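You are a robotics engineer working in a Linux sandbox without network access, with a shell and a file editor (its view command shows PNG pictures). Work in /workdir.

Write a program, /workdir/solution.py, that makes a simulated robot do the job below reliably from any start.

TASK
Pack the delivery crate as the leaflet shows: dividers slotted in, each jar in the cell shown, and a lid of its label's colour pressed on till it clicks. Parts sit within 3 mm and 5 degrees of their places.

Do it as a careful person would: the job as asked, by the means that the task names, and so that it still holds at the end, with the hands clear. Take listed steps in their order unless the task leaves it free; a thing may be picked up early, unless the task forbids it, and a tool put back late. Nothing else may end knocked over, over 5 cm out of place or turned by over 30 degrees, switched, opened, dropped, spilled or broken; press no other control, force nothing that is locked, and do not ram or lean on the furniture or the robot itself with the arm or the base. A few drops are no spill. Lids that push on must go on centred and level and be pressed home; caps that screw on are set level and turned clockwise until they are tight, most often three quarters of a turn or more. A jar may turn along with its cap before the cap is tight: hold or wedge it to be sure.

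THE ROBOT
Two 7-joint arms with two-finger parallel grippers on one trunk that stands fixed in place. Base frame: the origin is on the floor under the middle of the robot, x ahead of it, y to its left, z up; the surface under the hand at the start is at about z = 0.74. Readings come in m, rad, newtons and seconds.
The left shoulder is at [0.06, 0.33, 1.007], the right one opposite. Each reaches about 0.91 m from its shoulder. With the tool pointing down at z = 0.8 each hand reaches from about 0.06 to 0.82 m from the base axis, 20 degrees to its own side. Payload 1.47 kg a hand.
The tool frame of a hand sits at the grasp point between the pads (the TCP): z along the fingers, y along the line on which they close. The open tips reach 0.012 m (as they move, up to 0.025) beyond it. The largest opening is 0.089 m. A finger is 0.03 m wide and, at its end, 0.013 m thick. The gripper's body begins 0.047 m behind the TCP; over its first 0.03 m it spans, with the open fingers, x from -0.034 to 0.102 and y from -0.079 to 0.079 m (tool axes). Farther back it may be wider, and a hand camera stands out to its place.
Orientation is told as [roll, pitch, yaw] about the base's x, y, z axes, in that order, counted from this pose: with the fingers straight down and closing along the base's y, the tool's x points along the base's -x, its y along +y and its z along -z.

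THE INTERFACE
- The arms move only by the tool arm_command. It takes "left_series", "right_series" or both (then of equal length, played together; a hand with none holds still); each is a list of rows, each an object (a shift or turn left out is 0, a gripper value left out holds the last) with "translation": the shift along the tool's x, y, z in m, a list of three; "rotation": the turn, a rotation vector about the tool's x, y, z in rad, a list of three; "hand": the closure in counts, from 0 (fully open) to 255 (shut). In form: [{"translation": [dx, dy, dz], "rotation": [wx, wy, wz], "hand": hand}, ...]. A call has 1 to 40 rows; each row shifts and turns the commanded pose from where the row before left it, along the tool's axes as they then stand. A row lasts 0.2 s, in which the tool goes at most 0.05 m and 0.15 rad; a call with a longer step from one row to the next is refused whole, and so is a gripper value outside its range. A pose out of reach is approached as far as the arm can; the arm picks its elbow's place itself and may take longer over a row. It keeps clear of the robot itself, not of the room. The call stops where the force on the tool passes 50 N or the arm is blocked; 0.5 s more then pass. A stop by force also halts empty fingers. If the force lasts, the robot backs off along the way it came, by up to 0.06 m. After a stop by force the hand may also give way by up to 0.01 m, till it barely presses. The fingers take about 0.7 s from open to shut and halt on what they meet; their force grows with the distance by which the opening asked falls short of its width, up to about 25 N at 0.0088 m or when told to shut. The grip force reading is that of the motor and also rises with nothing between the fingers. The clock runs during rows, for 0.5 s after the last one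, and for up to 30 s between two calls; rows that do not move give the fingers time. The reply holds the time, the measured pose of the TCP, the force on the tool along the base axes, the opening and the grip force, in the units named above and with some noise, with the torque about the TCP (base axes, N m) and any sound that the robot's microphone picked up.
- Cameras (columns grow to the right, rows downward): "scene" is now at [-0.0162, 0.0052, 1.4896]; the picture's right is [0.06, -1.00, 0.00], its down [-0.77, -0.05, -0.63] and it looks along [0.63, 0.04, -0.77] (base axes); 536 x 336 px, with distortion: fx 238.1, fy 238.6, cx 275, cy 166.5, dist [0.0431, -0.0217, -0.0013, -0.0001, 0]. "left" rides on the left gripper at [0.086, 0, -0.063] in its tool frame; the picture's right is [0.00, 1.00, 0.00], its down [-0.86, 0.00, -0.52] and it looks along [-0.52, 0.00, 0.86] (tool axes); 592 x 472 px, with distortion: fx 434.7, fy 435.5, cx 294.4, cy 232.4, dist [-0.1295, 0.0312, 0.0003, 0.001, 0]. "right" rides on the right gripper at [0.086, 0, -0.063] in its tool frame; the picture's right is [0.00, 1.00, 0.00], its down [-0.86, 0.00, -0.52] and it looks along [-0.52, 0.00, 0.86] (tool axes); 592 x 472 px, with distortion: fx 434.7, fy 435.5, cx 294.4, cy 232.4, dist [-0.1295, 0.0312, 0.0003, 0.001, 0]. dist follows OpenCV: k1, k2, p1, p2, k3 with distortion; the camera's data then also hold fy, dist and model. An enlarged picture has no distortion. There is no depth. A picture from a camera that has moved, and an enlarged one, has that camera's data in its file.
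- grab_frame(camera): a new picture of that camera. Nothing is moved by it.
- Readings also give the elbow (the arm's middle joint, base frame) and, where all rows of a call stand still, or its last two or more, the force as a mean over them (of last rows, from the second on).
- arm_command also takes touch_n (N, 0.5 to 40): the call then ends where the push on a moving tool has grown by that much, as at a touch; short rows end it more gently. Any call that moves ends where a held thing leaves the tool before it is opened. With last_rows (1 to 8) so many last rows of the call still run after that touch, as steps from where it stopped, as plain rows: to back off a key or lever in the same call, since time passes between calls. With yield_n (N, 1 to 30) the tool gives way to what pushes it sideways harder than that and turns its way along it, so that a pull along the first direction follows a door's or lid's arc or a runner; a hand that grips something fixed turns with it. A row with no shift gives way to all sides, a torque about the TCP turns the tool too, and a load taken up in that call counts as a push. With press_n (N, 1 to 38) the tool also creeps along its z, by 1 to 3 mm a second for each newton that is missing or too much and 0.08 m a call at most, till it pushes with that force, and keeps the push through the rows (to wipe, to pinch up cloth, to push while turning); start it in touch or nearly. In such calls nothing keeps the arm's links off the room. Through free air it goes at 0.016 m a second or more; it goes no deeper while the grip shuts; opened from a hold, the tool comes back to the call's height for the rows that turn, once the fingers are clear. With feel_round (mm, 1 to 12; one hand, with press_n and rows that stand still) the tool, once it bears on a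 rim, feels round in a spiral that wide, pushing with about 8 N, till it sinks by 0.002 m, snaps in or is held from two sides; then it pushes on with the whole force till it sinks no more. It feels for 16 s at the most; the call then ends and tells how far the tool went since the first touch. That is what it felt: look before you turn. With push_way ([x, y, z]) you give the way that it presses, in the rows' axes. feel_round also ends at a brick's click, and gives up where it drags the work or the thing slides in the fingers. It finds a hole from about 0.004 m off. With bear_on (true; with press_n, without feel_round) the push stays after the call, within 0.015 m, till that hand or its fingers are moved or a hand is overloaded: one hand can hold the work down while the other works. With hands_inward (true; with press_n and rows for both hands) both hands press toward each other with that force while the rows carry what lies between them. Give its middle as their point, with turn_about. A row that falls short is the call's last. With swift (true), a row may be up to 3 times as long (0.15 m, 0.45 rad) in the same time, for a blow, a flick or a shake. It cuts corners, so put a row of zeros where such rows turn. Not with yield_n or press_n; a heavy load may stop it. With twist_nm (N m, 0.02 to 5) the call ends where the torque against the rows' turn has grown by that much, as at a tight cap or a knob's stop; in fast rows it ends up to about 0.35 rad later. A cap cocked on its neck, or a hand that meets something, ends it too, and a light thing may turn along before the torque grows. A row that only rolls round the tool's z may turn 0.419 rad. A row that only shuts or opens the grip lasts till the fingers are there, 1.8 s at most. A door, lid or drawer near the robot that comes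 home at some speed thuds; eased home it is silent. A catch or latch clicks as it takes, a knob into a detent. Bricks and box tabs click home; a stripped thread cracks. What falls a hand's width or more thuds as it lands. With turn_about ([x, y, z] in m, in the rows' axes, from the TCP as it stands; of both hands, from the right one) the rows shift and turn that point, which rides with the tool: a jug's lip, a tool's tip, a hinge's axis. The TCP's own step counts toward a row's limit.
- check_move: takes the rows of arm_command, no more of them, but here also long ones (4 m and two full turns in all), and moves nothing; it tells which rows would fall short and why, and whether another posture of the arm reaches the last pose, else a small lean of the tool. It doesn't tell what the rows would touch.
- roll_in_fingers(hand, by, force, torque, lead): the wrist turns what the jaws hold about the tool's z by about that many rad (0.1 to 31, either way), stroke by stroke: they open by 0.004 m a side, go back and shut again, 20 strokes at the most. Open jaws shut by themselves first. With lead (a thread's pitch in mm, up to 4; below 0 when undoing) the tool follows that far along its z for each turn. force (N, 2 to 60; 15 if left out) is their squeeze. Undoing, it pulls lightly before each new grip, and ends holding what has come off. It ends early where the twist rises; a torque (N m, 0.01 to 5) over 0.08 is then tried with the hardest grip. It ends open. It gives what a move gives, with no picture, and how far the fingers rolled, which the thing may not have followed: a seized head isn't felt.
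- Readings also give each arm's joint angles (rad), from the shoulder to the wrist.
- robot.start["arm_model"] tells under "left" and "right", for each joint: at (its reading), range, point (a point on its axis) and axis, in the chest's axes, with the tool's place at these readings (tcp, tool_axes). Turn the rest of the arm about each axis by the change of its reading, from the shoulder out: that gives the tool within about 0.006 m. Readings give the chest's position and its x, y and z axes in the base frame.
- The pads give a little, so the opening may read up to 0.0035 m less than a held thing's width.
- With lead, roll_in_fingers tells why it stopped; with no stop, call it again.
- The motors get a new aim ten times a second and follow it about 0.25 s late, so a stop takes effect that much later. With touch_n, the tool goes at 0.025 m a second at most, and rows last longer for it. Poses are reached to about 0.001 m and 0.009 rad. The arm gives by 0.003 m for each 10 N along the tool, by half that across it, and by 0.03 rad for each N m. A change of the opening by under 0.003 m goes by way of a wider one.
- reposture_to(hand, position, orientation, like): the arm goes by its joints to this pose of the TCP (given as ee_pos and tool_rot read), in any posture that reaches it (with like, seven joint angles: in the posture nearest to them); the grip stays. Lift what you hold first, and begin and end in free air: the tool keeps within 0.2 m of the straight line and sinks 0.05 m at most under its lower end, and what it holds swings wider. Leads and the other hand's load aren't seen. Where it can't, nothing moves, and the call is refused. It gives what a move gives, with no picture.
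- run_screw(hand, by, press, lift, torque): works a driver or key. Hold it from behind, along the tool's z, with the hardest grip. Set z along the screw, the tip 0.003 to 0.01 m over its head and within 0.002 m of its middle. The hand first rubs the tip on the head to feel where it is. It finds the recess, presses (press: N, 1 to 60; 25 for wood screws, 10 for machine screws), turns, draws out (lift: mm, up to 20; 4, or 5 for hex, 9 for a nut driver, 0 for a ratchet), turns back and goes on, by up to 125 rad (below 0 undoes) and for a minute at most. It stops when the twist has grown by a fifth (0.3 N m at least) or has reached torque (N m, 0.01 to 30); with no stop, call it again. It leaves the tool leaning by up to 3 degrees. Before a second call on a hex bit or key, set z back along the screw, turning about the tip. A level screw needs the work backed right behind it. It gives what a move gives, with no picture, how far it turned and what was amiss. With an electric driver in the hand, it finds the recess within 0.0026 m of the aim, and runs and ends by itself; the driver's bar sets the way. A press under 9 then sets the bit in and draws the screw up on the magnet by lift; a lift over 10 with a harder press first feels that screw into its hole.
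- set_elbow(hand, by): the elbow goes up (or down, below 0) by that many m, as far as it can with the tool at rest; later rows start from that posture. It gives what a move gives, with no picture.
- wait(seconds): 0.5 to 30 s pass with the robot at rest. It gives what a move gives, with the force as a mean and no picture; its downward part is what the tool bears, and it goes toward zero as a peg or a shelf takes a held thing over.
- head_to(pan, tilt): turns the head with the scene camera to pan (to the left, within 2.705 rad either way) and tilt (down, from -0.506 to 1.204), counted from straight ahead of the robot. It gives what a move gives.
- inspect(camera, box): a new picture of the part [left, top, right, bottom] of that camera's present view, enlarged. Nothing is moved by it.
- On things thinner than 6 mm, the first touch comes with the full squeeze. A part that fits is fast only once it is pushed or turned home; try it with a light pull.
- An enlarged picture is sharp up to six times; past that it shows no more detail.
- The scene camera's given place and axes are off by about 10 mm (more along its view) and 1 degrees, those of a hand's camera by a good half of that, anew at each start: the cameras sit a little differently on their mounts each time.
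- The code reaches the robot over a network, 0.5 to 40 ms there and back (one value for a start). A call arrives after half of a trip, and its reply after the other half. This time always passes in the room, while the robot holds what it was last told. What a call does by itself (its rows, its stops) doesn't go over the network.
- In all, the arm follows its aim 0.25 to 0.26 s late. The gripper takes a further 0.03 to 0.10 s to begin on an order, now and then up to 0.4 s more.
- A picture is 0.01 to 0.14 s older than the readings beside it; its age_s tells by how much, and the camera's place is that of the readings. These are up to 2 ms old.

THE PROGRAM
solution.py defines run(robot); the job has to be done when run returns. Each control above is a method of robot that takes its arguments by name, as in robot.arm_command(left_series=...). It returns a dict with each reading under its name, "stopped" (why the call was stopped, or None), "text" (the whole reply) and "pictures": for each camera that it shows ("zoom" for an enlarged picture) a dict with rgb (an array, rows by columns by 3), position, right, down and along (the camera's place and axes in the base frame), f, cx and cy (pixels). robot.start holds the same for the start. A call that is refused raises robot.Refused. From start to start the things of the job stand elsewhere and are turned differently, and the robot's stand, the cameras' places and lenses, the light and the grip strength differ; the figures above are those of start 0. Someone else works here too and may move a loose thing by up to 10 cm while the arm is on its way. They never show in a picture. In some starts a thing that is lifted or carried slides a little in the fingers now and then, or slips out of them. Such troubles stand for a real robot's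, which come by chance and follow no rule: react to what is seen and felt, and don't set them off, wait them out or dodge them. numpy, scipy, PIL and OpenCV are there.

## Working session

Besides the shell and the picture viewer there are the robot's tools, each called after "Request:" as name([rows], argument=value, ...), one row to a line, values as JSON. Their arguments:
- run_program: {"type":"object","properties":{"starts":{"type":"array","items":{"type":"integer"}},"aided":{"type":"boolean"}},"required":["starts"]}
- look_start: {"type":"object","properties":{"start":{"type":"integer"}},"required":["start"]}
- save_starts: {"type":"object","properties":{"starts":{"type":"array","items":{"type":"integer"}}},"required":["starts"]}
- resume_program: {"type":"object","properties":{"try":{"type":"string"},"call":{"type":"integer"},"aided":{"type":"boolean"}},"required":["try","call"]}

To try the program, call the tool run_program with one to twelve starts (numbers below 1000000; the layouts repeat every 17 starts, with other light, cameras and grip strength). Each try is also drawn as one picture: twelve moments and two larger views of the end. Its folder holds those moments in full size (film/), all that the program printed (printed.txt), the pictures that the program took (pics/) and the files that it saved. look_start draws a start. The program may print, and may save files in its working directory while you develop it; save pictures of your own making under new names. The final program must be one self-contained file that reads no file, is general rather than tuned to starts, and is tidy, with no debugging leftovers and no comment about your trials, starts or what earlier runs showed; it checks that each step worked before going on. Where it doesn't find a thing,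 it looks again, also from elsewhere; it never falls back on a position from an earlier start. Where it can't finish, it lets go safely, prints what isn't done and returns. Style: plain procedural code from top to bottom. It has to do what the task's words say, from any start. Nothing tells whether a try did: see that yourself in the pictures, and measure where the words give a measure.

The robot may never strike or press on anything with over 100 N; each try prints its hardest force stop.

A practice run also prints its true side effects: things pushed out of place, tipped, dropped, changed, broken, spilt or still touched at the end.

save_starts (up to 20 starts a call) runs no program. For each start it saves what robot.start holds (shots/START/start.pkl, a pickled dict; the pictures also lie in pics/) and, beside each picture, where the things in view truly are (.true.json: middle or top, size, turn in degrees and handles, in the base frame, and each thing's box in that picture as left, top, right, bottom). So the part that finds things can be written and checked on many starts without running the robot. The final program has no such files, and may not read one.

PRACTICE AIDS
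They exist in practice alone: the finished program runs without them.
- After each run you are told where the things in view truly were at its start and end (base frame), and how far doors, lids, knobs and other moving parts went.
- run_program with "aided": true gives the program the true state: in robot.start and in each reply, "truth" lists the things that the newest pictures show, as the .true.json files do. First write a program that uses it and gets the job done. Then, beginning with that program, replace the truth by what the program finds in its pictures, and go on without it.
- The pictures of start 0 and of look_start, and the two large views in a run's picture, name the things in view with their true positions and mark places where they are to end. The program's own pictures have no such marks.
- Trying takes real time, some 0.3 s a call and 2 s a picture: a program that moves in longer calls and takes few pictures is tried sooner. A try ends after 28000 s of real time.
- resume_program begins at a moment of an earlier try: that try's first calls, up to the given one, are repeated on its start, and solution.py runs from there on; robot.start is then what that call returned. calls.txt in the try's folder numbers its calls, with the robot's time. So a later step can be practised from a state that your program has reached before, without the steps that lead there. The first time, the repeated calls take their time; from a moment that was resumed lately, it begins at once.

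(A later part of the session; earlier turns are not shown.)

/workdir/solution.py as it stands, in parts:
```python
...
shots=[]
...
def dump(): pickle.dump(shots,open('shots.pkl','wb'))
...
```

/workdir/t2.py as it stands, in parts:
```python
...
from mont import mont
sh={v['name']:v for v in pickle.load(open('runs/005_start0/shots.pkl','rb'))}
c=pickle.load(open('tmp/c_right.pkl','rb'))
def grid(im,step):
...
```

View /workdir/tmp/a.png

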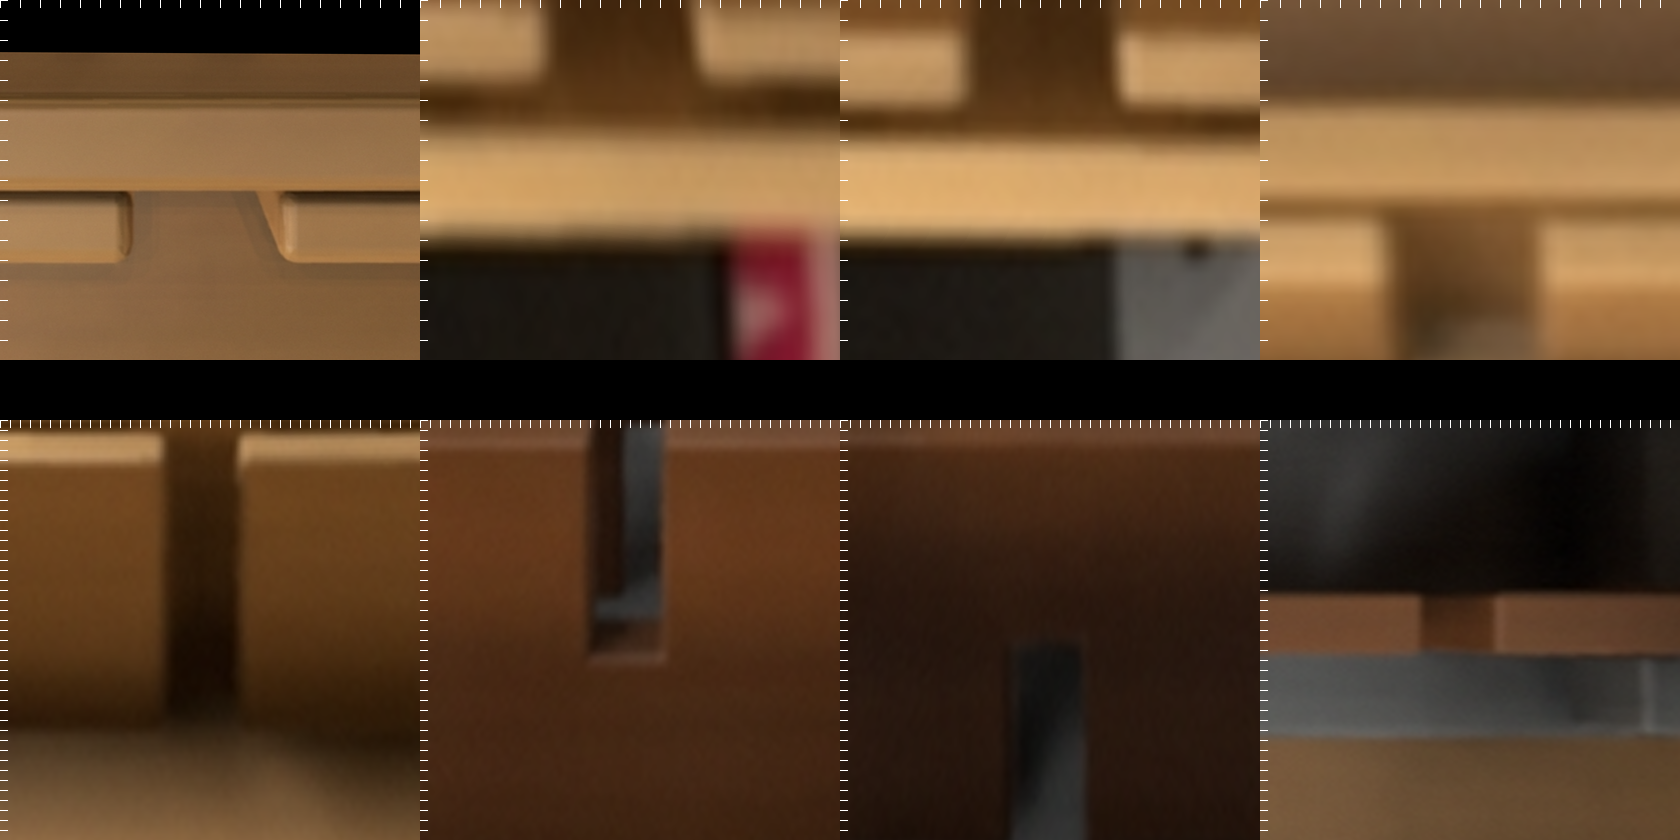

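```bash
cd /workdir; mkdir -p src
cat > src/10_base.py <<'E'
"""Pack the delivery crate as its leaflet shows: dividers, then row by row the jars and their lids."""
import itertools

import cv2
import numpy as np
from scipy import ndimage
from scipy.spatial.transform import Rotation

# Sizes in metres. Every part has its origin in the middle of its foot, x along its length and z up.
TABLE = 0.74
TRAY_FLOOR = 0.004
CRATE_L, CRATE_W, CRATE_H, CRATE_FLOOR = 0.292, 0.152, 0.038, 0.008
WALL, LINER, LINER_H, SLOT, PITCH = 0.005, 0.004, 0.036, 0.0076, 0.070
LONG, SHORT, THICK, HIGH, NOTCH = 0.280, 0.140, 0.006, 0.042, 0.0215
RACK_FLOOR, RACK_PITCH = 0.006, 0.036
JAR_R, JAR_H, BAND_LOW, BAND_HIGH = 0.026, 0.078, 0.022, 0.048
LID_R, LID_H = 0.0275, 0.014

COLOURS = ("red", "yellow", "green", "blue")
SIDE = {"left": 1.0, "right": -1.0}
OTHER = {"left": "right", "right": "left"}
DOWN = np.diag([-1.0, 1.0, -1.0])
UP = np.array([0.0, 0.0, 1.0])
DEG = np.pi / 180

# What the program knows: the last readings, the cameras' mounting errors and the things' poses.
known = {}


class Trouble(Exception):
    """A step did not work out."""


# ---------------------------------------------------------------- poses

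def rot(vector):
    return cv2.Rodrigues(np.asarray(vector, float))[0]


def rotvec(matrix):
    return Rotation.from_matrix(matrix).as_rotvec()


def frame(place=(0, 0, 0), axes=np.eye(3)):
    pose = np.eye(4)
    pose[:3, :3], pose[:3, 3] = axes, place
    return pose


def flat(x, y, z, yaw=0.0):
    return frame((x, y, z), rot(UP * yaw))


def nudge(six):
    return frame(six[:3], rot(six[3:6]))


def shifted(pose, by):
    return frame(by) @ pose


def apply(pose, points):
    return np.asarray(points, float) @ pose[:3, :3].T + pose[:3, 3]


def inverse(pose):
    return frame(-pose[:3, :3].T @ pose[:3, 3], pose[:3, :3].T)


def yaw_of(pose):
    return np.arctan2(pose[1, 0], pose[0, 0])


def tilt_of(pose):
    return np.arccos(np.clip(pose[2, 2], -1, 1))


def wrap(angle, period=2 * np.pi):
    return (angle + period / 2) % period - period / 2


def heading(angle):
    return np.array([np.cos(angle), np.sin(angle), 0.0])


def unit(vectors):
    return vectors / np.maximum(np.linalg.norm(vectors, axis=-1, keepdims=True), 1e-12)


def apart(a, b):
    """The level distance between two poses."""
    return np.linalg.norm(a[:2, 3] - b[:2, 3])


def box(pose, low, high):
    """A box between two corners given in a pose's axes, as its middle's pose and half sizes."""
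    low, high = np.array(low, float), np.array(high, float)
    return pose @ frame((low + high) / 2), np.abs(high - low) / 2


E
cat > src/20_pictures.py <<'E'
# ---------------------------------------------------------------- pictures

def make_view(picture, camera, reading):
    """A picture with its camera's data and the hands' poses at that moment."""
    u, _, vt = np.linalg.svd(np.array([picture["right"], picture["down"], picture["along"]]).T)
    return {"camera": camera, "pose": frame(picture["position"], u @ vt),
            "rgb": cv2.GaussianBlur(picture["rgb"].astype(np.float32), (0, 0), 0.7),
            "focal": np.array([picture["f"], picture.get("fy", picture["f"])]),
            "centre": np.array([picture["cx"], picture["cy"]]),
            "dist": np.array(picture.get("dist", np.zeros(5)), float),
            "tools": {hand: tool_in(reading, hand) for hand in SIDE},
            "widths": {hand: reading[hand + "_width"] for hand in SIDE}}


def tool_in(reading, hand):
    return frame(reading[hand + "_ee_pos"], Rotation.from_euler("xyz", reading[hand + "_tool_rot"]).as_matrix() @ DOWN)


def eye_of(view, mount=None):
    """The camera's pose, with its mounting error taken out."""
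    return view["pose"] @ nudge(known["mount"][view["camera"]] if mount is None else mount)


def project(view, points, eye=None):
    q = apply(inverse(eye_of(view) if eye is None else eye), points)
    depth = np.maximum(q[..., 2], 1e-4)
    x, y = q[..., 0] / depth, q[..., 1] / depth
    k1, k2, p1, p2, _ = view["dist"]
    r = np.minimum(x * x + y * y, 2.0)
    gain = 1 + k1 * r + k2 * r * r
    bent = np.stack([x * gain + 2 * p1 * x * y + p2 * (r + 2 * x * x),
                     y * gain + 2 * p2 * x * y + p1 * (r + 2 * y * y)], -1)
    return bent * view["focal"] + view["centre"]


def on_level(view, pixels, z):
    """Where the pixels' rays meet the level z."""
    lens = np.array([[view["focal"][0], 0, view["centre"][0]], [0, view["focal"][1], view["centre"][1]], [0, 0, 1]])
    plain = cv2.undistortPoints(np.asarray(pixels, float).reshape(-1, 1, 2), lens, view["dist"]).reshape(-1, 2)
    eye = eye_of(view)
    rays = np.c_[plain, np.ones(len(plain))] @ eye[:3, :3].T
    return eye[:3, 3] + rays * ((z - eye[2, 3]) / np.minimum(rays[:, 2], -1e-3))[:, None]


def in_picture(view, pixels, margin=3):
    rows, columns = view["rgb"].shape[:2]
    return ((pixels > margin) & (pixels < np.array([columns, rows]) - 1 - margin)).all(-1)


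def sample(image, pixels):
    """The image's values at pixels given as an array of any shape."""
    spots = [pixels[..., 1], pixels[..., 0]]
    if image.ndim == 2:
        return ndimage.map_coordinates(image, spots, order=1, mode="nearest")
    return np.stack([sample(image[..., k], pixels) for k in range(image.shape[2])], -1)


def hidden(points, eye, boxes):
    """Which points lie behind one of the boxes, seen from the eye's place."""
    behind = np.zeros(len(points), bool)
    for pose, half in boxes:
        start = apply(inverse(pose), points)
        way = apply(inverse(pose), eye) - start
        way[np.abs(way) < 1e-9] = 1e-9
        a, b = (-half - start) / way, (half - start) / way
        behind |= np.maximum(np.minimum(a, b).max(1), 0) < np.minimum(np.maximum(a, b).min(1), 1)
    return behind


def finger_reach(width):
    """How far the finger tips stand beyond the TCP at an opening."""
    return np.interp(width, [0, 0.025, 0.05, 0.07, 0.089], [0.025, 0.025, 0.0225, 0.0185, 0.012])


def hand_boxes(tool, width, grow=0.0):
    """Fingers, knuckles, body, camera and wrist of a hand."""
    tip, g = finger_reach(width), np.full(3, grow)
    parts = [((-0.038, -0.079, -0.15), (0.038, 0.079, -0.047)), ((0.03, -0.045, -0.11), (0.105, 0.045, -0.047)),
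             ((-0.055, -0.055, -0.29), (0.055, 0.055, -0.15))]
    for s in (-1, 1):
        inner = width / 2
        parts.append(((-0.015, s * inner, tip - 0.04), (0.015, s * (inner + 0.013), tip)))
        parts.append(((-0.018, s * inner, -0.06), (0.018, s * (inner + 0.034), tip - 0.04)))
    return [box(tool, np.minimum(a, b) - g, np.maximum(a, b) + g) for a, b in parts]


def hands_in(view):
    """The boxes of the hands that may cover something in a view."""
    boxes = []
    for hand in SIDE:
        parts = hand_boxes(view["tools"][hand], view["widths"][hand], 0.0015)
        boxes += parts[3:] if hand == view["camera"] else parts
    return boxes


def channel(view, name):
    """An image in which the named kind of thing stands out."""
    if name not in view:
        r, g, b = np.moveaxis(view["rgb"], -1, 0)
        if name == "wood":
            view[name] = np.log(r + g + 20)
        elif name == "any":
            view[name] = np.stack([np.log(r + g + b + 60), 1.5 * (r - g) / (r + g + 40), (g - b) / (g + b + 40)], -1)
    return view[name]


E
cat > src/30_fit.py <<'E'
# ---------------------------------------------------------------- fitting shapes to the edges in pictures
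# A shape gives, for an eye's place in its own axes, the edge points that it shows, their
# tangents and the way into the face that they bound.

def line(a, b, inward, step=0.004, trim=0.001):
    a, b = np.array(a, float), np.array(b, float)
    length = np.linalg.norm(b - a)
    count = max(1, int(length / step))
    along = trim + (np.arange(count) + 0.5) / count * (length - 2 * trim)
    return np.c_[a + np.outer(along, unit(b - a)), np.tile(unit(b - a), (count, 1)), np.tile(inward, (count, 1))]


def edge_points(view, shape, pose, eye, blockers):
    """The shape's edge points that the view shows, with their pixels and inward normals."""
    edges = shape(apply(inverse(pose), eye[:3, 3]))
    points = apply(pose, edges[:, :3])
    pixels = project(view, points, eye)
    keep = in_picture(view, pixels)
    keep[keep] = ~hidden(points[keep], eye[:3, 3], hands_in(view) + list(blockers))
    edges, pixels = edges[keep], pixels[keep]
    along = project(view, apply(pose, edges[:, :3] + 1e-4 * edges[:, 3:6]), eye) - pixels
    inward = project(view, apply(pose, edges[:, :3] + 1e-4 * edges[:, 6:9]), eye) - pixels
    normals = unit(along)[:, ::-1] * [1, -1]
    normals *= np.where((normals * inward).sum(1) < 0, -1, 1)[:, None]
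    return edges[:, :3], pixels, normals


def slope(image, pixels, normals):
    """How fast the image rises along the normals; of an image with several layers, how fast it changes."""
    rise = sample(image, pixels + 0.7 * normals) - sample(image, pixels - 0.7 * normals)
    return (rise if image.ndim == 2 else np.linalg.norm(rise, axis=-1)) / 1.4


def nearest_edges(image, pixels, normals, reach):
    """For each point, the offset along its normal to the best edge within reach, and that edge's slope."""
    offsets = np.arange(-reach - 1, reach + 1.01, 0.5)
    spots = pixels[:, None] + offsets[:, None] * normals[:, None]
    across = normals[:, None, ::-1] * [1, -1]
    profile = sum(slope(image, spots + k * across, normals[:, None]) for k in (-1, 0, 1)) / 3
    peak = (profile[:, 1:-1] >= profile[:, :-2]) & (profile[:, 1:-1] > profile[:, 2:])
    merit = np.where(peak, profile[:, 1:-1], 0) * np.exp(-0.5 * (offsets[1:-1] / (0.7 * reach)) ** 2)
    best, rows = merit.argmax(1) + 1, np.arange(len(pixels))
    a, b, c = profile[rows, best - 1], profile[rows, best], profile[rows, best + 1]
    fine = np.clip(0.5 * (a - c) / np.minimum(a - 2 * b + c, -1e-9), -0.5, 0.5)
    return offsets[best] + 0.5 * fine, np.where(merit.max(1, initial=0) > 0, b, 0)


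def fit(sights, spread, reaches=(4, 2, 1.5), start=None):
    """Finds the numbers that lay shapes on the pictures' edges.

    A sight is (view, channel name, shape, place, blockers); place(numbers) gives the shape's and
    the camera's pose. spread tells how far from zero each number may be expected. Returns the
    numbers and, for each sight, the share of its points that lie on an edge.
    """
    spread = np.array(spread, float)
    x = np.zeros(len(spread)) if start is None else np.array(start, float)
    for reach in reaches:
        found = []
        for view, name, shape, place, blockers in sights:
            points, pixels, normals = edge_points(view, shape, *place(x), blockers)
            offsets, slopes = nearest_edges(channel(view, name), pixels, normals, reach)
            found.append((points, pixels + offsets[:, None] * normals, normals, np.clip(slopes / 0.04 - 0.15, 0, 1)))

        def misses(numbers):
            parts = []
            for (view, _, _, place, _), (points, goals, normals, _) in zip(sights, found):
                pose, eye = place(numbers)
                parts.append(((project(view, apply(pose, points), eye) - goals) * normals).sum(1))
            return np.concatenate(parts)

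        strength = np.concatenate([entry[3] for entry in found])
        miss = misses(x)
        change = np.array([(misses(x + step) - miss) / 1e-3 for step in np.diag(spread * 1e-3)]).T
        move = np.zeros(len(x))
        for scale in np.geomspace(reach, max(0.4, reach / 4), 6):
            weight = strength / (1 + ((miss + change @ move) / scale) ** 2) / 2
            move = np.linalg.solve(change.T @ (change * weight[:, None]) + np.eye(len(x)),
                                   -change.T @ (weight * miss) - x / spread)
        x = x + move * spread
    good = (np.abs(misses(x)) < 1.0) & (strength > 0.1)
    ends = np.cumsum([len(entry[0]) for entry in found])[:-1]
    return x, [part.sum() / max(len(part), 12) for part in np.split(good, ends)]


def best_match(view, name, shape, pose, candidates, blockers=()):
    """Of poses near a given one, the one whose edges stand out most in the view, and its score."""
    eye, image = eye_of(view), channel(view, name)
    points, _, normals = edge_points(view, shape, pose, eye, blockers)
    if len(points) < 12:
        return pose, 0.0
    every = max(1, len(points) // 160)
    points, normals, candidates = points[::every], normals[::every], np.array(candidates)
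    places = np.einsum("kij,nj->kni", candidates[:, :3, :3], points) + candidates[:, None, :3, 3]
    pixels = project(view, places, eye)
    scores = (np.tanh(slope(cv2.GaussianBlur(image, (0, 0), 1.0), pixels, normals) / 0.05)
              * in_picture(view, pixels)).mean(1)
    return candidates[scores.argmax()], scores.max()


def around(pose, far, step, turns=(0,)):
    """Poses on a level grid around a pose."""
    grid = np.arange(-far, far + step / 2, step)
    turned = [pose @ flat(0, 0, 0, turn) for turn in turns]
    return [shifted(one, (x, y, 0)) for one in turned for x in grid for y in grid]


E
cat > t3.py <<'E'
import glob,pickle,time
for f in sorted(glob.glob('src/[123]0*.py')): exec(open(f).read())
np.set_printoptions(precision=3,suppress=True,linewidth=200)
sh={v['name']:v for v in pickle.load(open('runs/005_start0/shots.pkl','rb'))}
known['mount']={'right':pickle.load(open('tmp/c_right.pkl','rb')),'left':np.zeros(6)}
V={n:make_view(v,v['cam'],v['r']) for n,v in sh.items()}
def crate_edges(g):
    b=0.00025
    a,w,h=CRATE_L/2-b,CRATE_W/2-b,CRATE_H-b
    ia,iw=CRATE_L/2-WALL-g[0]+b,CRATE_W/2-WALL-g[0]+b; lh=g[1]-b; sl=g[2]/2+b; P=g[3]
    E=[]
    for s in(-1,1):
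        E+=[line((-a,s*w,h),(a,s*w,h),(0,-s,0)),line((s*a,-w,h),(s*a,w,h),(-s,0,0))]
        for k in range(4):
            x0,x1=(k-2)*P+sl,(k-1)*P-sl
            E.append(line((x0,s*iw,lh),(x1,s*iw,lh),(0,s,0),step=0.0041))
        for t in(-1,1):
            E.append(line((s*ia,t*sl,lh),(s*ia,t*(iw),lh),(s,0,0),step=0.0041))
            E.append(line((s*ia,t*sl,0.014),(s*ia,t*sl,lh),(0,t,0),step=0.00201))
            for k in(-1,0,1):
                E.append(line((k*P+t*sl,s*iw,0.014),(k*P+t*sl,s*iw,lh),(t,0,0),step=0.00201))
    return np.vstack(E)
I=np.eye(4)
def cboxes(g):
    e=0.0006;o=[]
    for s in(-1,1):
        o+=[box(I,(-CRATE_L/2+e,s*(CRATE_W/2-e),0),(CRATE_L/2-e,s*(CRATE_W/2-WALL-g[0]+e),g[1]-e)),box(I,(s*(CRATE_L/2-e),-CRATE_W/2+e,0),(s*(CRATE_L/2-WALL-g[0]+e),CRATE_W/2-e,g[1]-e))]
    return o
g=np.array([0.004,0.036,0.0076,0.070])
names=['c0','c1','c2','c3','c4','c5','c6','c7','d0']
x=np.r_[0,0,0,0,known['mount']['right']]
for it in range(4):
    E=crate_edges(g); B=cboxes(g)
    shape=lambda eye:E[~hidden(E[:,:3],eye,B)]
    pl=lambda v:(lambda x:(flat(0.499+x[0],-0.06+x[1],0.74+x[2],-np.pi/2+x[3]),eye_of(v,x[4:])))
    t=time.time()
    x,q=fit([(V[n],'wood',shape,pl(V[n]),[]) for n in names],[.01,.01,.002,.05]+[.006]*3+[.01]*3,start=x)
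    print(x*1e3,np.array(q),time.time()-t)
    # geometry step
    J=[];r=[]
    for n in names:
        v=V[n];pose,eye=pl(v)(x)
        pts,px,nm=edge_points(v,shape,pose,eye,[])
        idx=[np.argmin(np.abs(E[:,:3]-p).sum(1)) for p in pts]
        off,sl=nearest_edges(channel(v,'wood'),px,nm,2.5); ok=sl>0.02
        J.append(np.array([((project(v,apply(pose,crate_edges(g+d)[idx,:3]),eye)-px)*nm).sum(1)/1e-7 for d in np.eye(4)*1e-7]).T[ok]); r.append(off[ok])
        if it==3: print(n,ok.sum(),np.median(off[ok]),np.median(abs(off[ok])))
    J=np.vstack(J);r=np.concatenate(r);w=1/(1+(r/0.7)**2)
    g=g+np.linalg.lstsq(J*w[:,None]**.5,r*w**.5,rcond=None)[0]; print('g',g*1e3)
pickle.dump(x[4:],open('tmp/c_right.pkl','wb'))
E
python3 t3.py
```

```text
[  0.244   0.007  -0.481  -0.339  -3.364   0.225  -2.979 -11.63    4.165   5.386] [0.95  0.966 0.864 0.971 0.823 0.66  0.856 0.867 0.973] 0.24240326881408691
g [ 4.056 35.801  7.17  70.042]
[  0.237  -0.034  -0.545  -0.384  -3.303   0.269  -2.791 -11.053   3.783   5.532] [0.979 0.996 0.934 0.987 0.946 0.72  0.853 0.961 1.   ] 0.16859650611877441
g [ 4.088 35.706  6.984 70.045]
[  0.234  -0.048  -0.547  -0.409  -3.29    0.276  -2.724 -10.879   3.686   5.578] [0.975 0.992 0.983 0.992 0.962 0.709 0.853 0.953 1.   ] 0.17474699020385742
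g [ 4.103 35.648  6.908 70.041]
[  0.236  -0.05   -0.538  -0.422  -3.282   0.267  -2.701 -10.857   3.639   5.6  ] [0.975 0.992 0.992 0.987 0.957 0.714 0.846 0.953 1.   ] 0.1657392978668213
c0 237 -0.23028546571731567 0.29667606949806213
c1 237 -0.14550869166851044 0.29785360395908356
c2 242 -0.12973136454820633 0.22852302342653275
c3 238 -0.12737708538770676 0.17424511164426804
c4 181 -0.05818771570920944 0.2579694092273712
c5 179 0.07613971084356308 0.48948552645742893
c6 292 -0.02279408648610115 0.40010422095656395
c7 128 0.0473707877099514 0.18459535390138626
d0 148 -0.3164810836315155 0.31910113245248795
g [ 4.109 35.609  6.881 70.039]
```

```bash
cd /workdir; for p in 1 2; do sed -i "s|view\[name\] = .*r + g.*# wood||" src/20_pictures.py; python3 - <<E
import re
s=open('src/20_pictures.py').read()
s=re.sub(r'(if name == "wood":\n\s+view\[name\] = ).*',r'\1((r + g) / np.mean(r + g)) ** $p / $p',s)
open('src/20_pictures.py','w').write(s)
E
python3 t3.py | tail -11; done; sed -i 's|((r + g) / np.mean(r + g)) \*\* 2 / 2|(r + g) / np.mean(r + g)|' src/20_pictures.py; python3 t3.py >/dev/null
```

```text
[  0.2    -0.021  -0.474  -0.413  -3.304   0.387  -2.817 -10.817   3.716   5.686] [0.963 0.996 1.    0.987 0.968 0.723 0.863 0.969 1.   ] 0.15990161895751953
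c0 238 -0.12982986122369766 0.21251579374074936
c1 237 -0.07272663712501526 0.22962501645088196
c2 242 -0.04794865846633911 0.20077457278966904
c3 238 -0.01856340281665325 0.11099348217248917
c4 182 0.05712105520069599 0.2451615259051323
c5 177 0.034491341561079025 0.5059168748557568
c6 293 0.00358096556738019 0.322084903717041
c7 128 0.05512906052172184 0.18070297688245773
d0 148 -0.21732987463474274 0.2782489135861397
g [ 4.058 35.825  7.237 70.033]
[  0.157   0.032  -0.388  -0.418  -3.38    0.463  -2.979 -11.038   3.928   5.865] [0.942 1.    0.983 0.992 0.968 0.717 0.897 1.    1.   ] 0.1578974723815918
c0 236 -0.06275274977087975 0.13883811980485916
c1 236 -0.03602191247045994 0.2174302488565445
c2 241 0.04436524212360382 0.21064776182174683
c3 238 0.08208195492625237 0.1311033070087433
c4 183 0.1526397466659546 0.3295404762029648
c5 177 0.03396104276180267 0.4365002363920212
c6 290 0.03674514219164848 0.361323818564415
c7 128 -0.0009644769597798586 0.18429651111364365
d0 148 -0.17776816338300705 0.37924011424183846
g [ 3.989 35.998  7.599 70.047]
```

```bash
cd /workdir; python3 - <<'E'
s=open('src/20_pictures.py').read()
s=s.replace('''"rgb": cv2.GaussianBlur(picture["rgb"].astype(np.float32), (0, 0), 0.7),''','''"rgb": cv2.GaussianBlur((picture["rgb"].astype(np.float32) / 255) ** 2, (0, 0), 0.7),''')
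open('src/20_pictures.py','w').write(s)
E
cat > src/50_motion.py <<'E'
# ---------------------------------------------------------------- moving

def tool_of(hand):
    return tool_in(known["reading"], hand)


def tool_at(place, yaw, lean=0.0):
    """A tool pose. Its camera lies opposite to the yaw's heading; a lean tips the fingers towards the camera."""
    return frame(place, rot(UP * yaw) @ DOWN @ rot((0, lean, 0)))


def tip_and_yaw(hand, tool):
    """A tool's turn, split into the tipping of its axis and the yaw that the wrist has wound up."""
    axis = np.cross(-UP, tool[:3, 2])
    tip = unit(axis) * np.arctan2(np.linalg.norm(axis), -tool[2, 2])
    middle = SIDE[hand] * 160 * DEG
    return tip, middle + wrap(yaw_of(rot(-tip) @ tool[:3, :3] @ DOWN) - middle)


def rows_along(hand, poses, step=0.04):
    """The rows that lead from pose to pose in straight lines."""
    rows = []
    for a, b in zip(poses, poses[1:]):
        (tip_a, yaw_a), (tip_b, yaw_b) = tip_and_yaw(hand, a), tip_and_yaw(hand, b)
        turn = np.hypot(np.linalg.norm(tip_b - tip_a), yaw_b - yaw_a)
        count = int(max(np.linalg.norm(b[:3, 3] - a[:3, 3]) / step, turn / 0.135)) + 1
        last = a
        for share in np.arange(1, count + 1) / count:
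            now = frame(a[:3, 3] + share * (b[:3, 3] - a[:3, 3]),
                        rot(tip_a + share * (tip_b - tip_a)) @ rot(UP * (yaw_a + share * (yaw_b - yaw_a))) @ DOWN)
            change = inverse(last) @ now
            rows.append({"translation": change[:3, 3].tolist(), "rotation": rotvec(change[:3, :3]).tolist()})
            last = now
    return rows


def play(robot, hand, rows, **options):
    """Plays rows and returns why they stopped, or None."""
    for first in range(0, len(rows), 40):
        known["reading"] = robot.arm_command(**{hand + "_series": rows[first:first + 40]}, **options)
        if known["reading"]["stopped"]:
            return known["reading"]["stopped"]
    return None


def rest(count):
    return [{} for _ in range(count)]


def move(robot, hand, *poses, step=0.04, **options):
    return play(robot, hand, rows_along(hand, (tool_of(hand),) + poses, step) + rest(2), **options)


def look(robot, camera, window=None):
    if window is None:
        picture = robot.grab_frame(camera=camera)["pictures"][camera]
    else:
        picture = robot.inspect(camera=camera, box=[int(side) for side in window])["pictures"]["zoom"]
    return make_view(picture, camera, known["reading"])


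E
cat > dev.py <<'E'
import pickle, time
SHOTS = []
LOG = open('log.txt', 'w')
def log(*a):
    print('%6.1f' % known['reading']['clock'], *a, file=LOG, flush=True)
np.set_printoptions(precision=4, suppress=True, linewidth=200)
_mv = make_view
def make_view(picture, camera, reading):
    v = _mv(picture, camera, reading)
    v['n'] = len(SHOTS)
    SHOTS.append((picture, camera, {k: x for k, x in reading.items() if k not in ('pictures', 'text')}, known.get('tag')))
    return v
def dump():
    pickle.dump(SHOTS, open('shots.pkl', 'wb'))
E
cat > main.py <<'E'
def run(robot):
    known['reading']=robot.start; known['mount']={c:np.zeros(6) for c in ('left','right','scene')}
    T={t['name']:t for t in robot.start['truth']}
    for c in ('left','right','scene'): make_view(robot.start['pictures'][c],c,robot.start)
    for h in SIDE:
        log(move(robot,h,tool_at((0.30,SIDE[h]*0.52,1.05),SIDE[h]*90*DEG)),known['reading'][h+'_joint angles'])
    v=look(robot,'scene')
    def zoom(lo,hi):
        px=project(v,np.array(list(itertools.product(*zip(lo,hi)))))
        return look(robot,'scene',np.r_[np.maximum(px.min(0),0),np.minimum(px.max(0),[536,336])])
    known['tag']='zl'; zoom((0.38,0.0,0.74),(0.95,0.65,0.80))
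    known['tag']='zc'; zoom((0.35,-0.26,0.74),(0.80,0.26,0.78))
    known['tag']='zr'; zoom((0.38,-0.65,0.74),(0.95,0.0,0.76))
    known['tag']='zf'; zoom((0.82,-0.28,0.74),(0.98,0.28,0.98))
    c=np.array(T['delivery crate']['centre']); c[2]=0
    for h in SIDE:
        for yaw,lean,d in((90,0,0.33),(180,0,0.27),(270,0,0.33),(200,30,0.26)):
            t=tool_at((0,0,0),SIDE[h]*yaw*DEG,lean*DEG)
            aim=np.array([0.086,0,-0.063])+d*np.array([-np.sin(24*DEG),0,np.cos(24*DEG)])
            t=shifted(t,c+UP*0.778-apply(t,aim))
            log(h,yaw,move(robot,h,t),t[:3,3],known['reading'][h+'_ee_pos'],known['reading'][h+'_joint angles'])
            known['tag']='cal'; look(robot,h)
        known['tag']='side'
        for x,y,yaw in((0.6,0.33,180),(0.56,0.30,90)):
            log(move(robot,h,tool_at((x,SIDE[h]*y,1.0),SIDE[h]*yaw*DEG)),known['reading'][h+'_joint angles']); look(robot,h)
        if h=='left' and abs(c[1]+0.06)<0.001 and abs(c[0]-0.499)<0.001:
            for ax in(0,1):
                for sg in(1,-1):
                    for k in range(12):
                        tr=[0,0,0];tr[ax]=sg*0.00025
                        play(robot,h,[{'translation':tr},{}]); log(ax,sg,known['reading'][h+'_ee_pos'],known['reading'][h+'_tool_rot'])
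            for sg in(1,-1):
                for k in range(10):
                    play(robot,h,[{'rotation':[0,0,sg*0.002]},{}]); log('rz',sg,known['reading'][h+'_ee_pos'],known['reading'][h+'_tool_rot'])
        move(robot,h,tool_at((0.30,SIDE[h]*0.52,1.05),SIDE[h]*90*DEG))
    dump()
E
cat src/*.py dev.py main.py > solution.py
```

```text
(no output)
```

Request:
run_program(starts=[0,2,13,14], aided=true)

```text
start 0: the program ran to its end; ended at 114 s after 101 calls; force stops 0; side effects: none; picture: runs/006_start0/film.png
truly, at the start (base frame, m): delivery crate middle [0.499, -0.06, 0.759], turned -90.0 degrees; long divider middle [0.646, -0.05, 0.767], turned -90.0 degrees; short divider middle [0.682, -0.05, 0.767], turned -90.0 degrees; short divider middle [0.718, -0.05, 0.767], turned -90.0 degrees; short divider middle [0.754, -0.05, 0.767], turned -90.0 degrees; yellow label jar middle [0.735, 0.366, 0.783], turned 79.0 degrees; red label jar middle [0.486, 0.28, 0.783], turned 96.0 degrees; green label jar middle [0.714, 0.077, 0.779], turned -83.0 degrees; blue label jar middle [0.674, 0.47, 0.779], turned -47.0 degrees; green label jar middle [0.61, 0.278, 0.783], turned 160.0 degrees; yellow label jar middle [0.7, 0.265, 0.783], turned -65.0 degrees; blue label jar middle [0.71, 0.186, 0.783], turned -95.0 degrees; red label jar middle [0.455, 0.449, 0.779], turned 95.0 degrees; yellow jar lid middle [0.471, -0.337, 0.751], turned -179.0 degrees; red jar lid middle [0.702, -0.188, 0.747], turned 75.0 degrees; green jar lid middle [0.626, -0.301, 0.751], turned -6.0 degrees
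truly, at the end (base frame, m): delivery crate middle [0.499, -0.06, 0.759], turned -90.0 degrees; long divider middle [0.646, -0.05, 0.767], turned -90.0 degrees; short divider middle [0.682, -0.05, 0.767], turned -90.0 degrees; short divider middle [0.718, -0.05, 0.767], turned -90.0 degrees; short divider middle [0.754, -0.05, 0.767], turned -90.0 degrees; yellow label jar middle [0.735, 0.366, 0.783], turned 79.0 degrees; red label jar middle [0.486, 0.28, 0.783], turned 96.0 degrees; green label jar middle [0.714, 0.077, 0.779], turned -83.0 degrees; blue label jar middle [0.674, 0.47, 0.779], turned -47.0 degrees; green label jar middle [0.61, 0.278, 0.783], turned 160.0 degrees; yellow label jar middle [0.7, 0.265, 0.783], turned -65.0 degrees; blue label jar middle [0.71, 0.186, 0.783], turned -95.0 degrees; red label jar middle [0.455, 0.449, 0.779], turned 95.0 degrees; yellow jar lid middle [0.471, -0.337, 0.751], turned -179.0 degrees; red jar lid middle [0.702, -0.188, 0.747], turned 75.0 degrees; green jar lid middle [0.626, -0.301, 0.751], turned -6.0 degrees

start 2: the program ran to its end; ended at 52 s after 33 calls; force stops 0; side effects: none; picture: runs/006_start2/film.png
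truly, at the start (base frame, m): delivery crate middle [0.509, -0.009, 0.759], turned -91.0 degrees; long divider middle [0.64, 0.012, 0.767], turned -83.0 degrees; short divider middle [0.676, 0.017, 0.767], turned -83.0 degrees; short divider middle [0.712, 0.021, 0.767], turned -83.0 degrees; short divider middle [0.747, 0.026, 0.767], turned -83.0 degrees; yellow label jar middle [0.597, 0.4, 0.783], turned 58.0 degrees; red label jar middle [0.69, 0.401, 0.783], turned 93.0 degrees; green label jar middle [0.916, 0.236, 0.779], turned 174.0 degrees; blue label jar middle [0.496, 0.219, 0.783], turned -4.0 degrees; green label jar middle [0.453, 0.478, 0.779], turned 57.0 degrees; yellow label jar middle [0.7, 0.315, 0.783], turned -65.0 degrees; blue label jar middle [0.6, 0.231, 0.783], turned -115.0 degrees; red label jar middle [0.522, 0.312, 0.783], turned 92.0 degrees; yellow jar lid middle [0.5, -0.315, 0.751], turned -90.0 degrees; red jar lid middle [0.603, -0.234, 0.751], turned -138.0 degrees; green jar lid middle [0.718, -0.512, 0.747], turned -25.0 degrees
truly, at the end (base frame, m): delivery crate middle [0.509, -0.009, 0.759], turned -91.0 degrees; long divider middle [0.64, 0.012, 0.767], turned -83.0 degrees; short divider middle [0.676, 0.017, 0.767], turned -83.0 degrees; short divider middle [0.712, 0.021, 0.767], turned -83.0 degrees; short divider middle [0.747, 0.026, 0.767], turned -83.0 degrees; yellow label jar middle [0.597, 0.4, 0.783], turned 58.0 degrees; red label jar middle [0.69, 0.401, 0.783], turned 93.0 degrees; green label jar middle [0.916, 0.236, 0.779], turned 174.0 degrees; blue label jar middle [0.496, 0.219, 0.783], turned -4.0 degrees; green label jar middle [0.453, 0.478, 0.779], turned 57.0 degrees; yellow label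 jar middle [0.7, 0.315, 0.783], turned -65.0 degrees; blue label jar middle [0.6, 0.231, 0.783], turned -115.0 degrees; red label jar middle [0.522, 0.312, 0.783], turned 92.0 degrees; yellow jar lid middle [0.5, -0.315, 0.751], turned -90.0 degrees; red jar lid middle [0.603, -0.234, 0.751], turned -138.0 degrees; green jar lid middle [0.718, -0.512, 0.747], turned -25.0 degrees

start 13: the program ran to its end; ended at 54 s after 33 calls; force stops 0; side effects: none; picture: runs/006_start13/film.png
truly, at the start (base frame, m): delivery crate middle [0.448, -0.062, 0.759], turned -88.0 degrees; long divider middle [0.6, -0.044, 0.767], turned -99.0 degrees; short divider middle [0.635, -0.05, 0.767], turned -99.0 degrees; short divider middle [0.671, -0.056, 0.767], turned -99.0 degrees; short divider middle [0.706, -0.062, 0.767], turned -99.0 degrees; yellow label jar middle [0.672, 0.356, 0.783], turned -130.0 degrees; red label jar middle [0.449, 0.348, 0.783], turned -38.0 degrees; green label jar middle [0.632, 0.157, 0.783], turned 178.0 degrees; blue label jar middle [0.488, 0.183, 0.783], turned 141.0 degrees; green label jar middle [0.564, 0.29, 0.783], turned 137.0 degrees; yellow label jar middle [0.676, 0.252, 0.783], turned -67.0 degrees; blue label jar middle [0.627, 0.473, 0.779], turned -16.0 degrees; red label jar middle [0.477, 0.259, 0.783], turned -92.0 degrees; yellow jar lid middle [0.536, -0.374, 0.751], turned 9.0 degrees; red jar lid middle [0.77, -0.198, 0.747], turned -91.0 degrees; green jar lid middle [0.635, -0.261, 0.751], turned 82.0 degrees
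truly, at the end (base frame, m): delivery crate middle [0.448, -0.062, 0.759], turned -88.0 degrees; long divider middle [0.6, -0.044, 0.767], turned -99.0 degrees; short divider middle [0.635, -0.05, 0.767], turned -99.0 degrees; short divider middle [0.671, -0.056, 0.767], turned -99.0 degrees; short divider middle [0.706, -0.062, 0.767], turned -99.0 degrees; yellow label jar middle [0.672, 0.356, 0.783], turned -130.0 degrees; red label jar middle [0.449, 0.348, 0.783], turned -38.0 degrees; green label jar middle [0.632, 0.157, 0.783], turned 178.0 degrees; blue label jar middle [0.488, 0.183, 0.783], turned 141.0 degrees; green label jar middle [0.564, 0.29, 0.783], turned 137.0 degrees; yellow label jar middle [0.676, 0.252, 0.783], turned -67.0 degrees; blue label jar middle [0.627, 0.473, 0.779], turned -16.0 degrees; red label jar middle [0.477, 0.259, 0.783], turned -92.0 degrees; yellow jar lid middle [0.536, -0.374, 0.751], turned 9.0 degrees; red jar lid middle [0.77, -0.198, 0.747], turned -91.0 degrees; green jar lid middle [0.635, -0.261, 0.751], turned 82.0 degrees

start 14: the program ran to its end; ended at 53 s after 33 calls; force stops 0; side effects: none; picture: runs/006_start14/film.png
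truly, at the start (base frame, m): delivery crate middle [0.499, 0.017, 0.759], turned 89.0 degrees; long divider middle [0.638, 0.007, 0.767], turned -85.0 degrees; short divider middle [0.673, 0.01, 0.767], turned -85.0 degrees; short divider middle [0.709, 0.013, 0.767], turned -85.0 degrees; short divider middle [0.745, 0.016, 0.767], turned -85.0 degrees; yellow label jar middle [0.593, 0.347, 0.783], turned -163.0 degrees; red label jar middle [0.5, 0.399, 0.783], turned -90.0 degrees; green label jar middle [0.681, 0.209, 0.783], turned 163.0 degrees; blue label jar middle [0.737, 0.327, 0.783], turned 128.0 degrees; green label jar middle [0.596, 0.482, 0.779], turned 152.0 degrees; yellow label jar middle [0.76, 0.138, 0.779], turned -78.0 degrees; blue label jar middle [0.591, 0.218, 0.783], turned -64.0 degrees; red label jar middle [0.479, 0.28, 0.783], turned 66.0 degrees; yellow jar lid middle [0.5, -0.315, 0.751], turned -90.0 degrees; red jar lid middle [0.7, -0.231, 0.751], turned -90.0 degrees; green jar lid middle [0.646, -0.449, 0.752], turned 0.0 degrees
truly, at the end (base frame, m): delivery crate middle [0.499, 0.017, 0.759], turned 89.0 degrees; long divider middle [0.638, 0.007, 0.767], turned -85.0 degrees; short divider middle [0.673, 0.01, 0.767], turned -85.0 degrees; short divider middle [0.709, 0.013, 0.767], turned -85.0 degrees; short divider middle [0.745, 0.016, 0.767], turned -85.0 degrees; yellow label jar middle [0.593, 0.347, 0.783], turned -163.0 degrees; red label jar middle [0.5, 0.399, 0.783], turned -90.0 degrees; green label jar middle [0.681, 0.209, 0.783], turned 163.0 degrees; blue label jar middle [0.737, 0.327, 0.783], turned 128.0 degrees; green label jar middle [0.596, 0.482, 0.779], turned 152.0 degrees; yellow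 label jar middle [0.76, 0.138, 0.779], turned -78.0 degrees; blue label jar middle [0.591, 0.218, 0.783], turned -64.0 degrees; red label jar middle [0.479, 0.28, 0.783], turned 66.0 degrees; yellow jar lid middle [0.5, -0.315, 0.751], turned -90.0 degrees; red jar lid middle [0.7, -0.231, 0.751], turned -90.0 degrees; green jar lid middle [0.646, -0.449, 0.752], turned 0.0 degrees
```

```bash
cd /workdir; ls runs; cat runs/006_start0/log.txt | cut -c1-150
```

```text
002_start0
003_start14
004_start14
005_start0
006_start0
006_start13
006_start14
006_start2
   3.5 None [0.504, -0.942, -0.74, 2.285, -0.576, 1.642, -1.602]
   6.8 None [0.52, -0.956, -0.747, 2.285, -0.59, 1.649, -1.588]
  11.2 left 90 None [ 0.499  -0.1082  1.0165] [0.4986, -0.107, 1.013] [0.962, 0.541, -0.269, 1.189, 0.134, 1.431, -0.859]
  14.6 left 180 None [ 0.5228 -0.06    0.9617] [0.5238, -0.0598, 0.962] [1.091, 0.524, -0.529, 1.417, 0.269, 1.271, 0.539]
  17.9 left 270 None [ 0.499  -0.0118  1.0165] [0.4979, -0.013, 1.0171] [1.337, 0.368, -0.826, 1.55, 0.276, 1.344, 2.051]
  20.9 left 200 None [ 0.4331 -0.084   0.939 ] [0.4345, -0.0826, 0.9391] [1.667, 0.314, -0.733, 1.915, -0.38, 0.897, 1.548]
  24.2 None [0.888, 0.367, -1.049, 1.679, 0.33, 1.283, -0.229]
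  27.5 None [0.82, 0.117, -0.799, 1.847, 0.093, 1.213, -1.576]
  28.5 0 1 [0.56, 0.2992, 1.0001] [-0.002, 0.003, 1.573]
  29.4 0 1 [0.56, 0.2992, 1.0001] [-0.002, 0.003, 1.573]
  30.3 0 1 [0.56, 0.2992, 1.0001] [-0.002, 0.003, 1.573]
  31.2 0 1 [0.56, 0.2992, 1.0001] [-0.002, 0.003, 1.573]
  32.1 0 1 [0.56, 0.2992, 1.0001] [-0.002, 0.003, 1.573]
  33.0 0 1 [0.56, 0.2992, 1.0001] [-0.002, 0.003, 1.573]
  33.9 0 1 [0.5603, 0.2982, 1.0] [-0.002, 0.003, 1.573]
  34.8 0 1 [0.5602, 0.2982, 1.0] [-0.002, 0.003, 1.573]
  35.7 0 1 [0.5602, 0.2982, 1.0] [-0.002, 0.003, 1.573]
  36.6 0 1 [0.5602, 0.2982, 1.0] [-0.002, 0.003, 1.573]
  37.5 0 1 [0.5599, 0.2973, 0.9999] [-0.002, 0.003, 1.573]
  38.4 0 1 [0.5599, 0.2974, 0.9999] [-0.002, 0.003, 1.573]
  39.3 0 -1 [0.5612, 0.297, 0.9999] [-0.002, 0.003, 1.573]
  40.2 0 -1 [0.5612, 0.297, 0.9999] [-0.002, 0.003, 1.573]
  41.1 0 -1 [0.5612, 0.297, 0.9999] [-0.002, 0.003, 1.573]
  42.0 0 -1 [0.5612, 0.297, 0.9999] [-0.002, 0.003, 1.573]
  42.9 0 -1 [0.5599, 0.2981, 1.0001] [-0.002, 0.003, 1.573]
  43.8 0 -1 [0.56, 0.2981, 1.0] [-0.002, 0.003, 1.573]
  44.7 0 -1 [0.56, 0.2981, 1.0001] [-0.002, 0.003, 1.573]
  45.6 0 -1 [0.56, 0.2981, 1.0001] [-0.002, 0.003, 1.573]
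  46.5 0 -1 [0.5598, 0.2993, 0.9999] [-0.002, 0.003, 1.573]
  47.4 0 -1 [0.5598, 0.2992, 0.9999] [-0.002, 0.003, 1.573]
  48.3 0 -1 [0.5598, 0.2992, 0.9999] [-0.002, 0.003, 1.573]
  49.2 0 -1 [0.5598, 0.3004, 0.9999] [-0.002, 0.003, 1.573]
  50.1 1 1 [0.5599, 0.3002, 1.0] [-0.002, 0.003, 1.573]
  51.0 1 1 [0.5599, 0.3002, 0.9999] [-0.002, 0.003, 1.573]
  51.9 1 1 [0.5599, 0.3002, 1.0] [-0.002, 0.003, 1.573]
  52.8 1 1 [0.5599, 0.3002, 1.0] [-0.002, 0.003, 1.573]
  53.7 1 1 [0.5589, 0.3001, 1.0] [-0.002, 0.003, 1.573]
  54.6 1 1 [0.559, 0.3002, 0.9999] [-0.002, 0.003, 1.573]
  55.5 1 1 [0.559, 0.3002, 1.0] [-0.002, 0.003, 1.573]
  56.4 1 1 [0.5589, 0.3002, 0.9999] [-0.002, 0.003, 1.573]
  57.3 1 1 [0.559, 0.3002, 1.0] [-0.002, 0.003, 1.573]
  58.2 1 1 [0.559, 0.3002, 1.0] [-0.002, 0.003, 1.573]
  59.1 1 1 [0.5577, 0.2999, 0.9998] [-0.002, 0.003, 1.573]
  60.0 1 1 [0.5578, 0.3001, 0.9998] [-0.002, 0.003, 1.573]
  60.9 1 -1 [0.5577, 0.3001, 0.9998] [-0.002, 0.003, 1.573]
  61.8 1 -1 [0.5577, 0.3001, 0.9998] [-0.002, 0.003, 1.573]
  62.7 1 -1 [0.5578, 0.3, 0.9998] [-0.002, 0.003, 1.573]
  63.6 1 -1 [0.5577, 0.3001, 0.9998] [-0.002, 0.003, 1.573]
  64.5 1 -1 [0.5589, 0.3003, 0.9999] [-0.002, 0.003, 1.573]
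  65.5 1 -1 [0.5588, 0.3002, 1.0] [-0.002, 0.003, 1.573]
  66.3 1 -1 [0.5589, 0.2989, 1.0001] [-0.002, 0.003, 1.573]
  67.2 1 -1 [0.5601, 0.2992, 0.9999] [-0.002, 0.003, 1.573]
  68.2 1 -1 [0.5601, 0.2991, 0.9999] [-0.002, 0.003, 1.573]
  69.0 1 -1 [0.5599, 0.3003, 0.9997] [-0.002, 0.003, 1.573]
  70.0 1 -1 [0.5599, 0.3002, 0.9997] [-0.002, 0.003, 1.573]
  70.8 1 -1 [0.5598, 0.3002, 1.001] [-0.002, 0.003, 1.573]
  71.8 rz 1 [0.5596, 0.299, 0.9999] [-0.002, 0.003, 1.573]
  72.7 rz 1 [0.5599, 0.3005, 0.9999] [-0.002, 0.003, 1.573]
  73.6 rz 1 [0.5599, 0.3003, 0.9999] [-0.002, 0.003, 1.573]
  74.5 rz 1 [0.5599, 0.3003, 0.9999] [-0.002, 0.004, 1.564]
  75.4 rz 1 [0.5599, 0.3003, 0.9999] [-0.002, 0.004, 1.564]
  76.3 rz 1 [0.5599, 0.3003, 0.9999] [-0.002, 0.004, 1.564]
  77.2 rz 1 [0.5599, 0.3003, 0.9999] [-0.002, 0.004, 1.564]
  78.1 rz 1 [0.5596, 0.3001, 1.0009] [-0.002, 0.004, 1.555]
  79.0 rz 1 [0.5596, 0.3001, 1.0008] [-0.002, 0.004, 1.555]
  79.9 rz 1 [0.5598, 0.3003, 0.9998] [-0.002, 0.004, 1.555]
  80.8 rz -1 [0.5599, 0.3003, 0.9999] [-0.002, 0.004, 1.555]
  81.7 rz -1 [0.5599, 0.3003, 0.9999] [-0.002, 0.004, 1.555]
  82.6 rz -1 [0.5599, 0.3003, 0.9999] [-0.002, 0.004, 1.555]
  83.5 rz -1 [0.5609, 0.3004, 0.9998] [-0.002, 0.004, 1.564]
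  84.4 rz -1 [0.5598, 0.3002, 0.9999] [-0.002, 0.004, 1.564]
  85.3 rz -1 [0.5598, 0.3003, 0.9999] [-0.002, 0.004, 1.564]
  86.2 rz -1 [0.5599, 0.2993, 1.001] [-0.002, 0.004, 1.564]
  87.1 rz -1 [0.5599, 0.2994, 1.0009] [-0.002, 0.004, 1.564]
  88.0 rz -1 [0.5599, 0.2992, 0.9999] [-0.002, 0.003, 1.573]
  88.9 rz -1 [0.56, 0.2992, 1.0] [-0.002, 0.003, 1.573]
  95.3 right 90 None [ 0.499  -0.0118  1.0165] [0.4958, -0.0104, 1.0154] [0.96, 0.229, -0.372, 1.634, 0.087, 1.297, -0.997]
  98.7 right 180 None [ 0.5228 -0.06    0.9617] [0.5243, -0.0604, 0.9623] [1.047, 0.267, -0.585, 1.768, 0.164, 1.154, 0.407]
 102.0 right 270 None [ 0.499  -0.1082  1.0165] [0.4986, -0.108, 1.0151] [1.225, 0.063, -0.775, 1.85, 0.038, 1.244, 2.009]
 104.9 right 200 None [ 0.4331 -0.036   0.939 ] [0.4338, -0.0367, 0.9404] [1.353, -0.068, -0.504, 2.278, -0.709, 0.857, 1.655]
 107.6 None [0.89, 0.386, -1.058, 1.665, 0.344, 1.293, -0.23]
 111.0 None [0.833, 0.108, -0.812, 1.857, 0.086, 1.208, -1.578]
```

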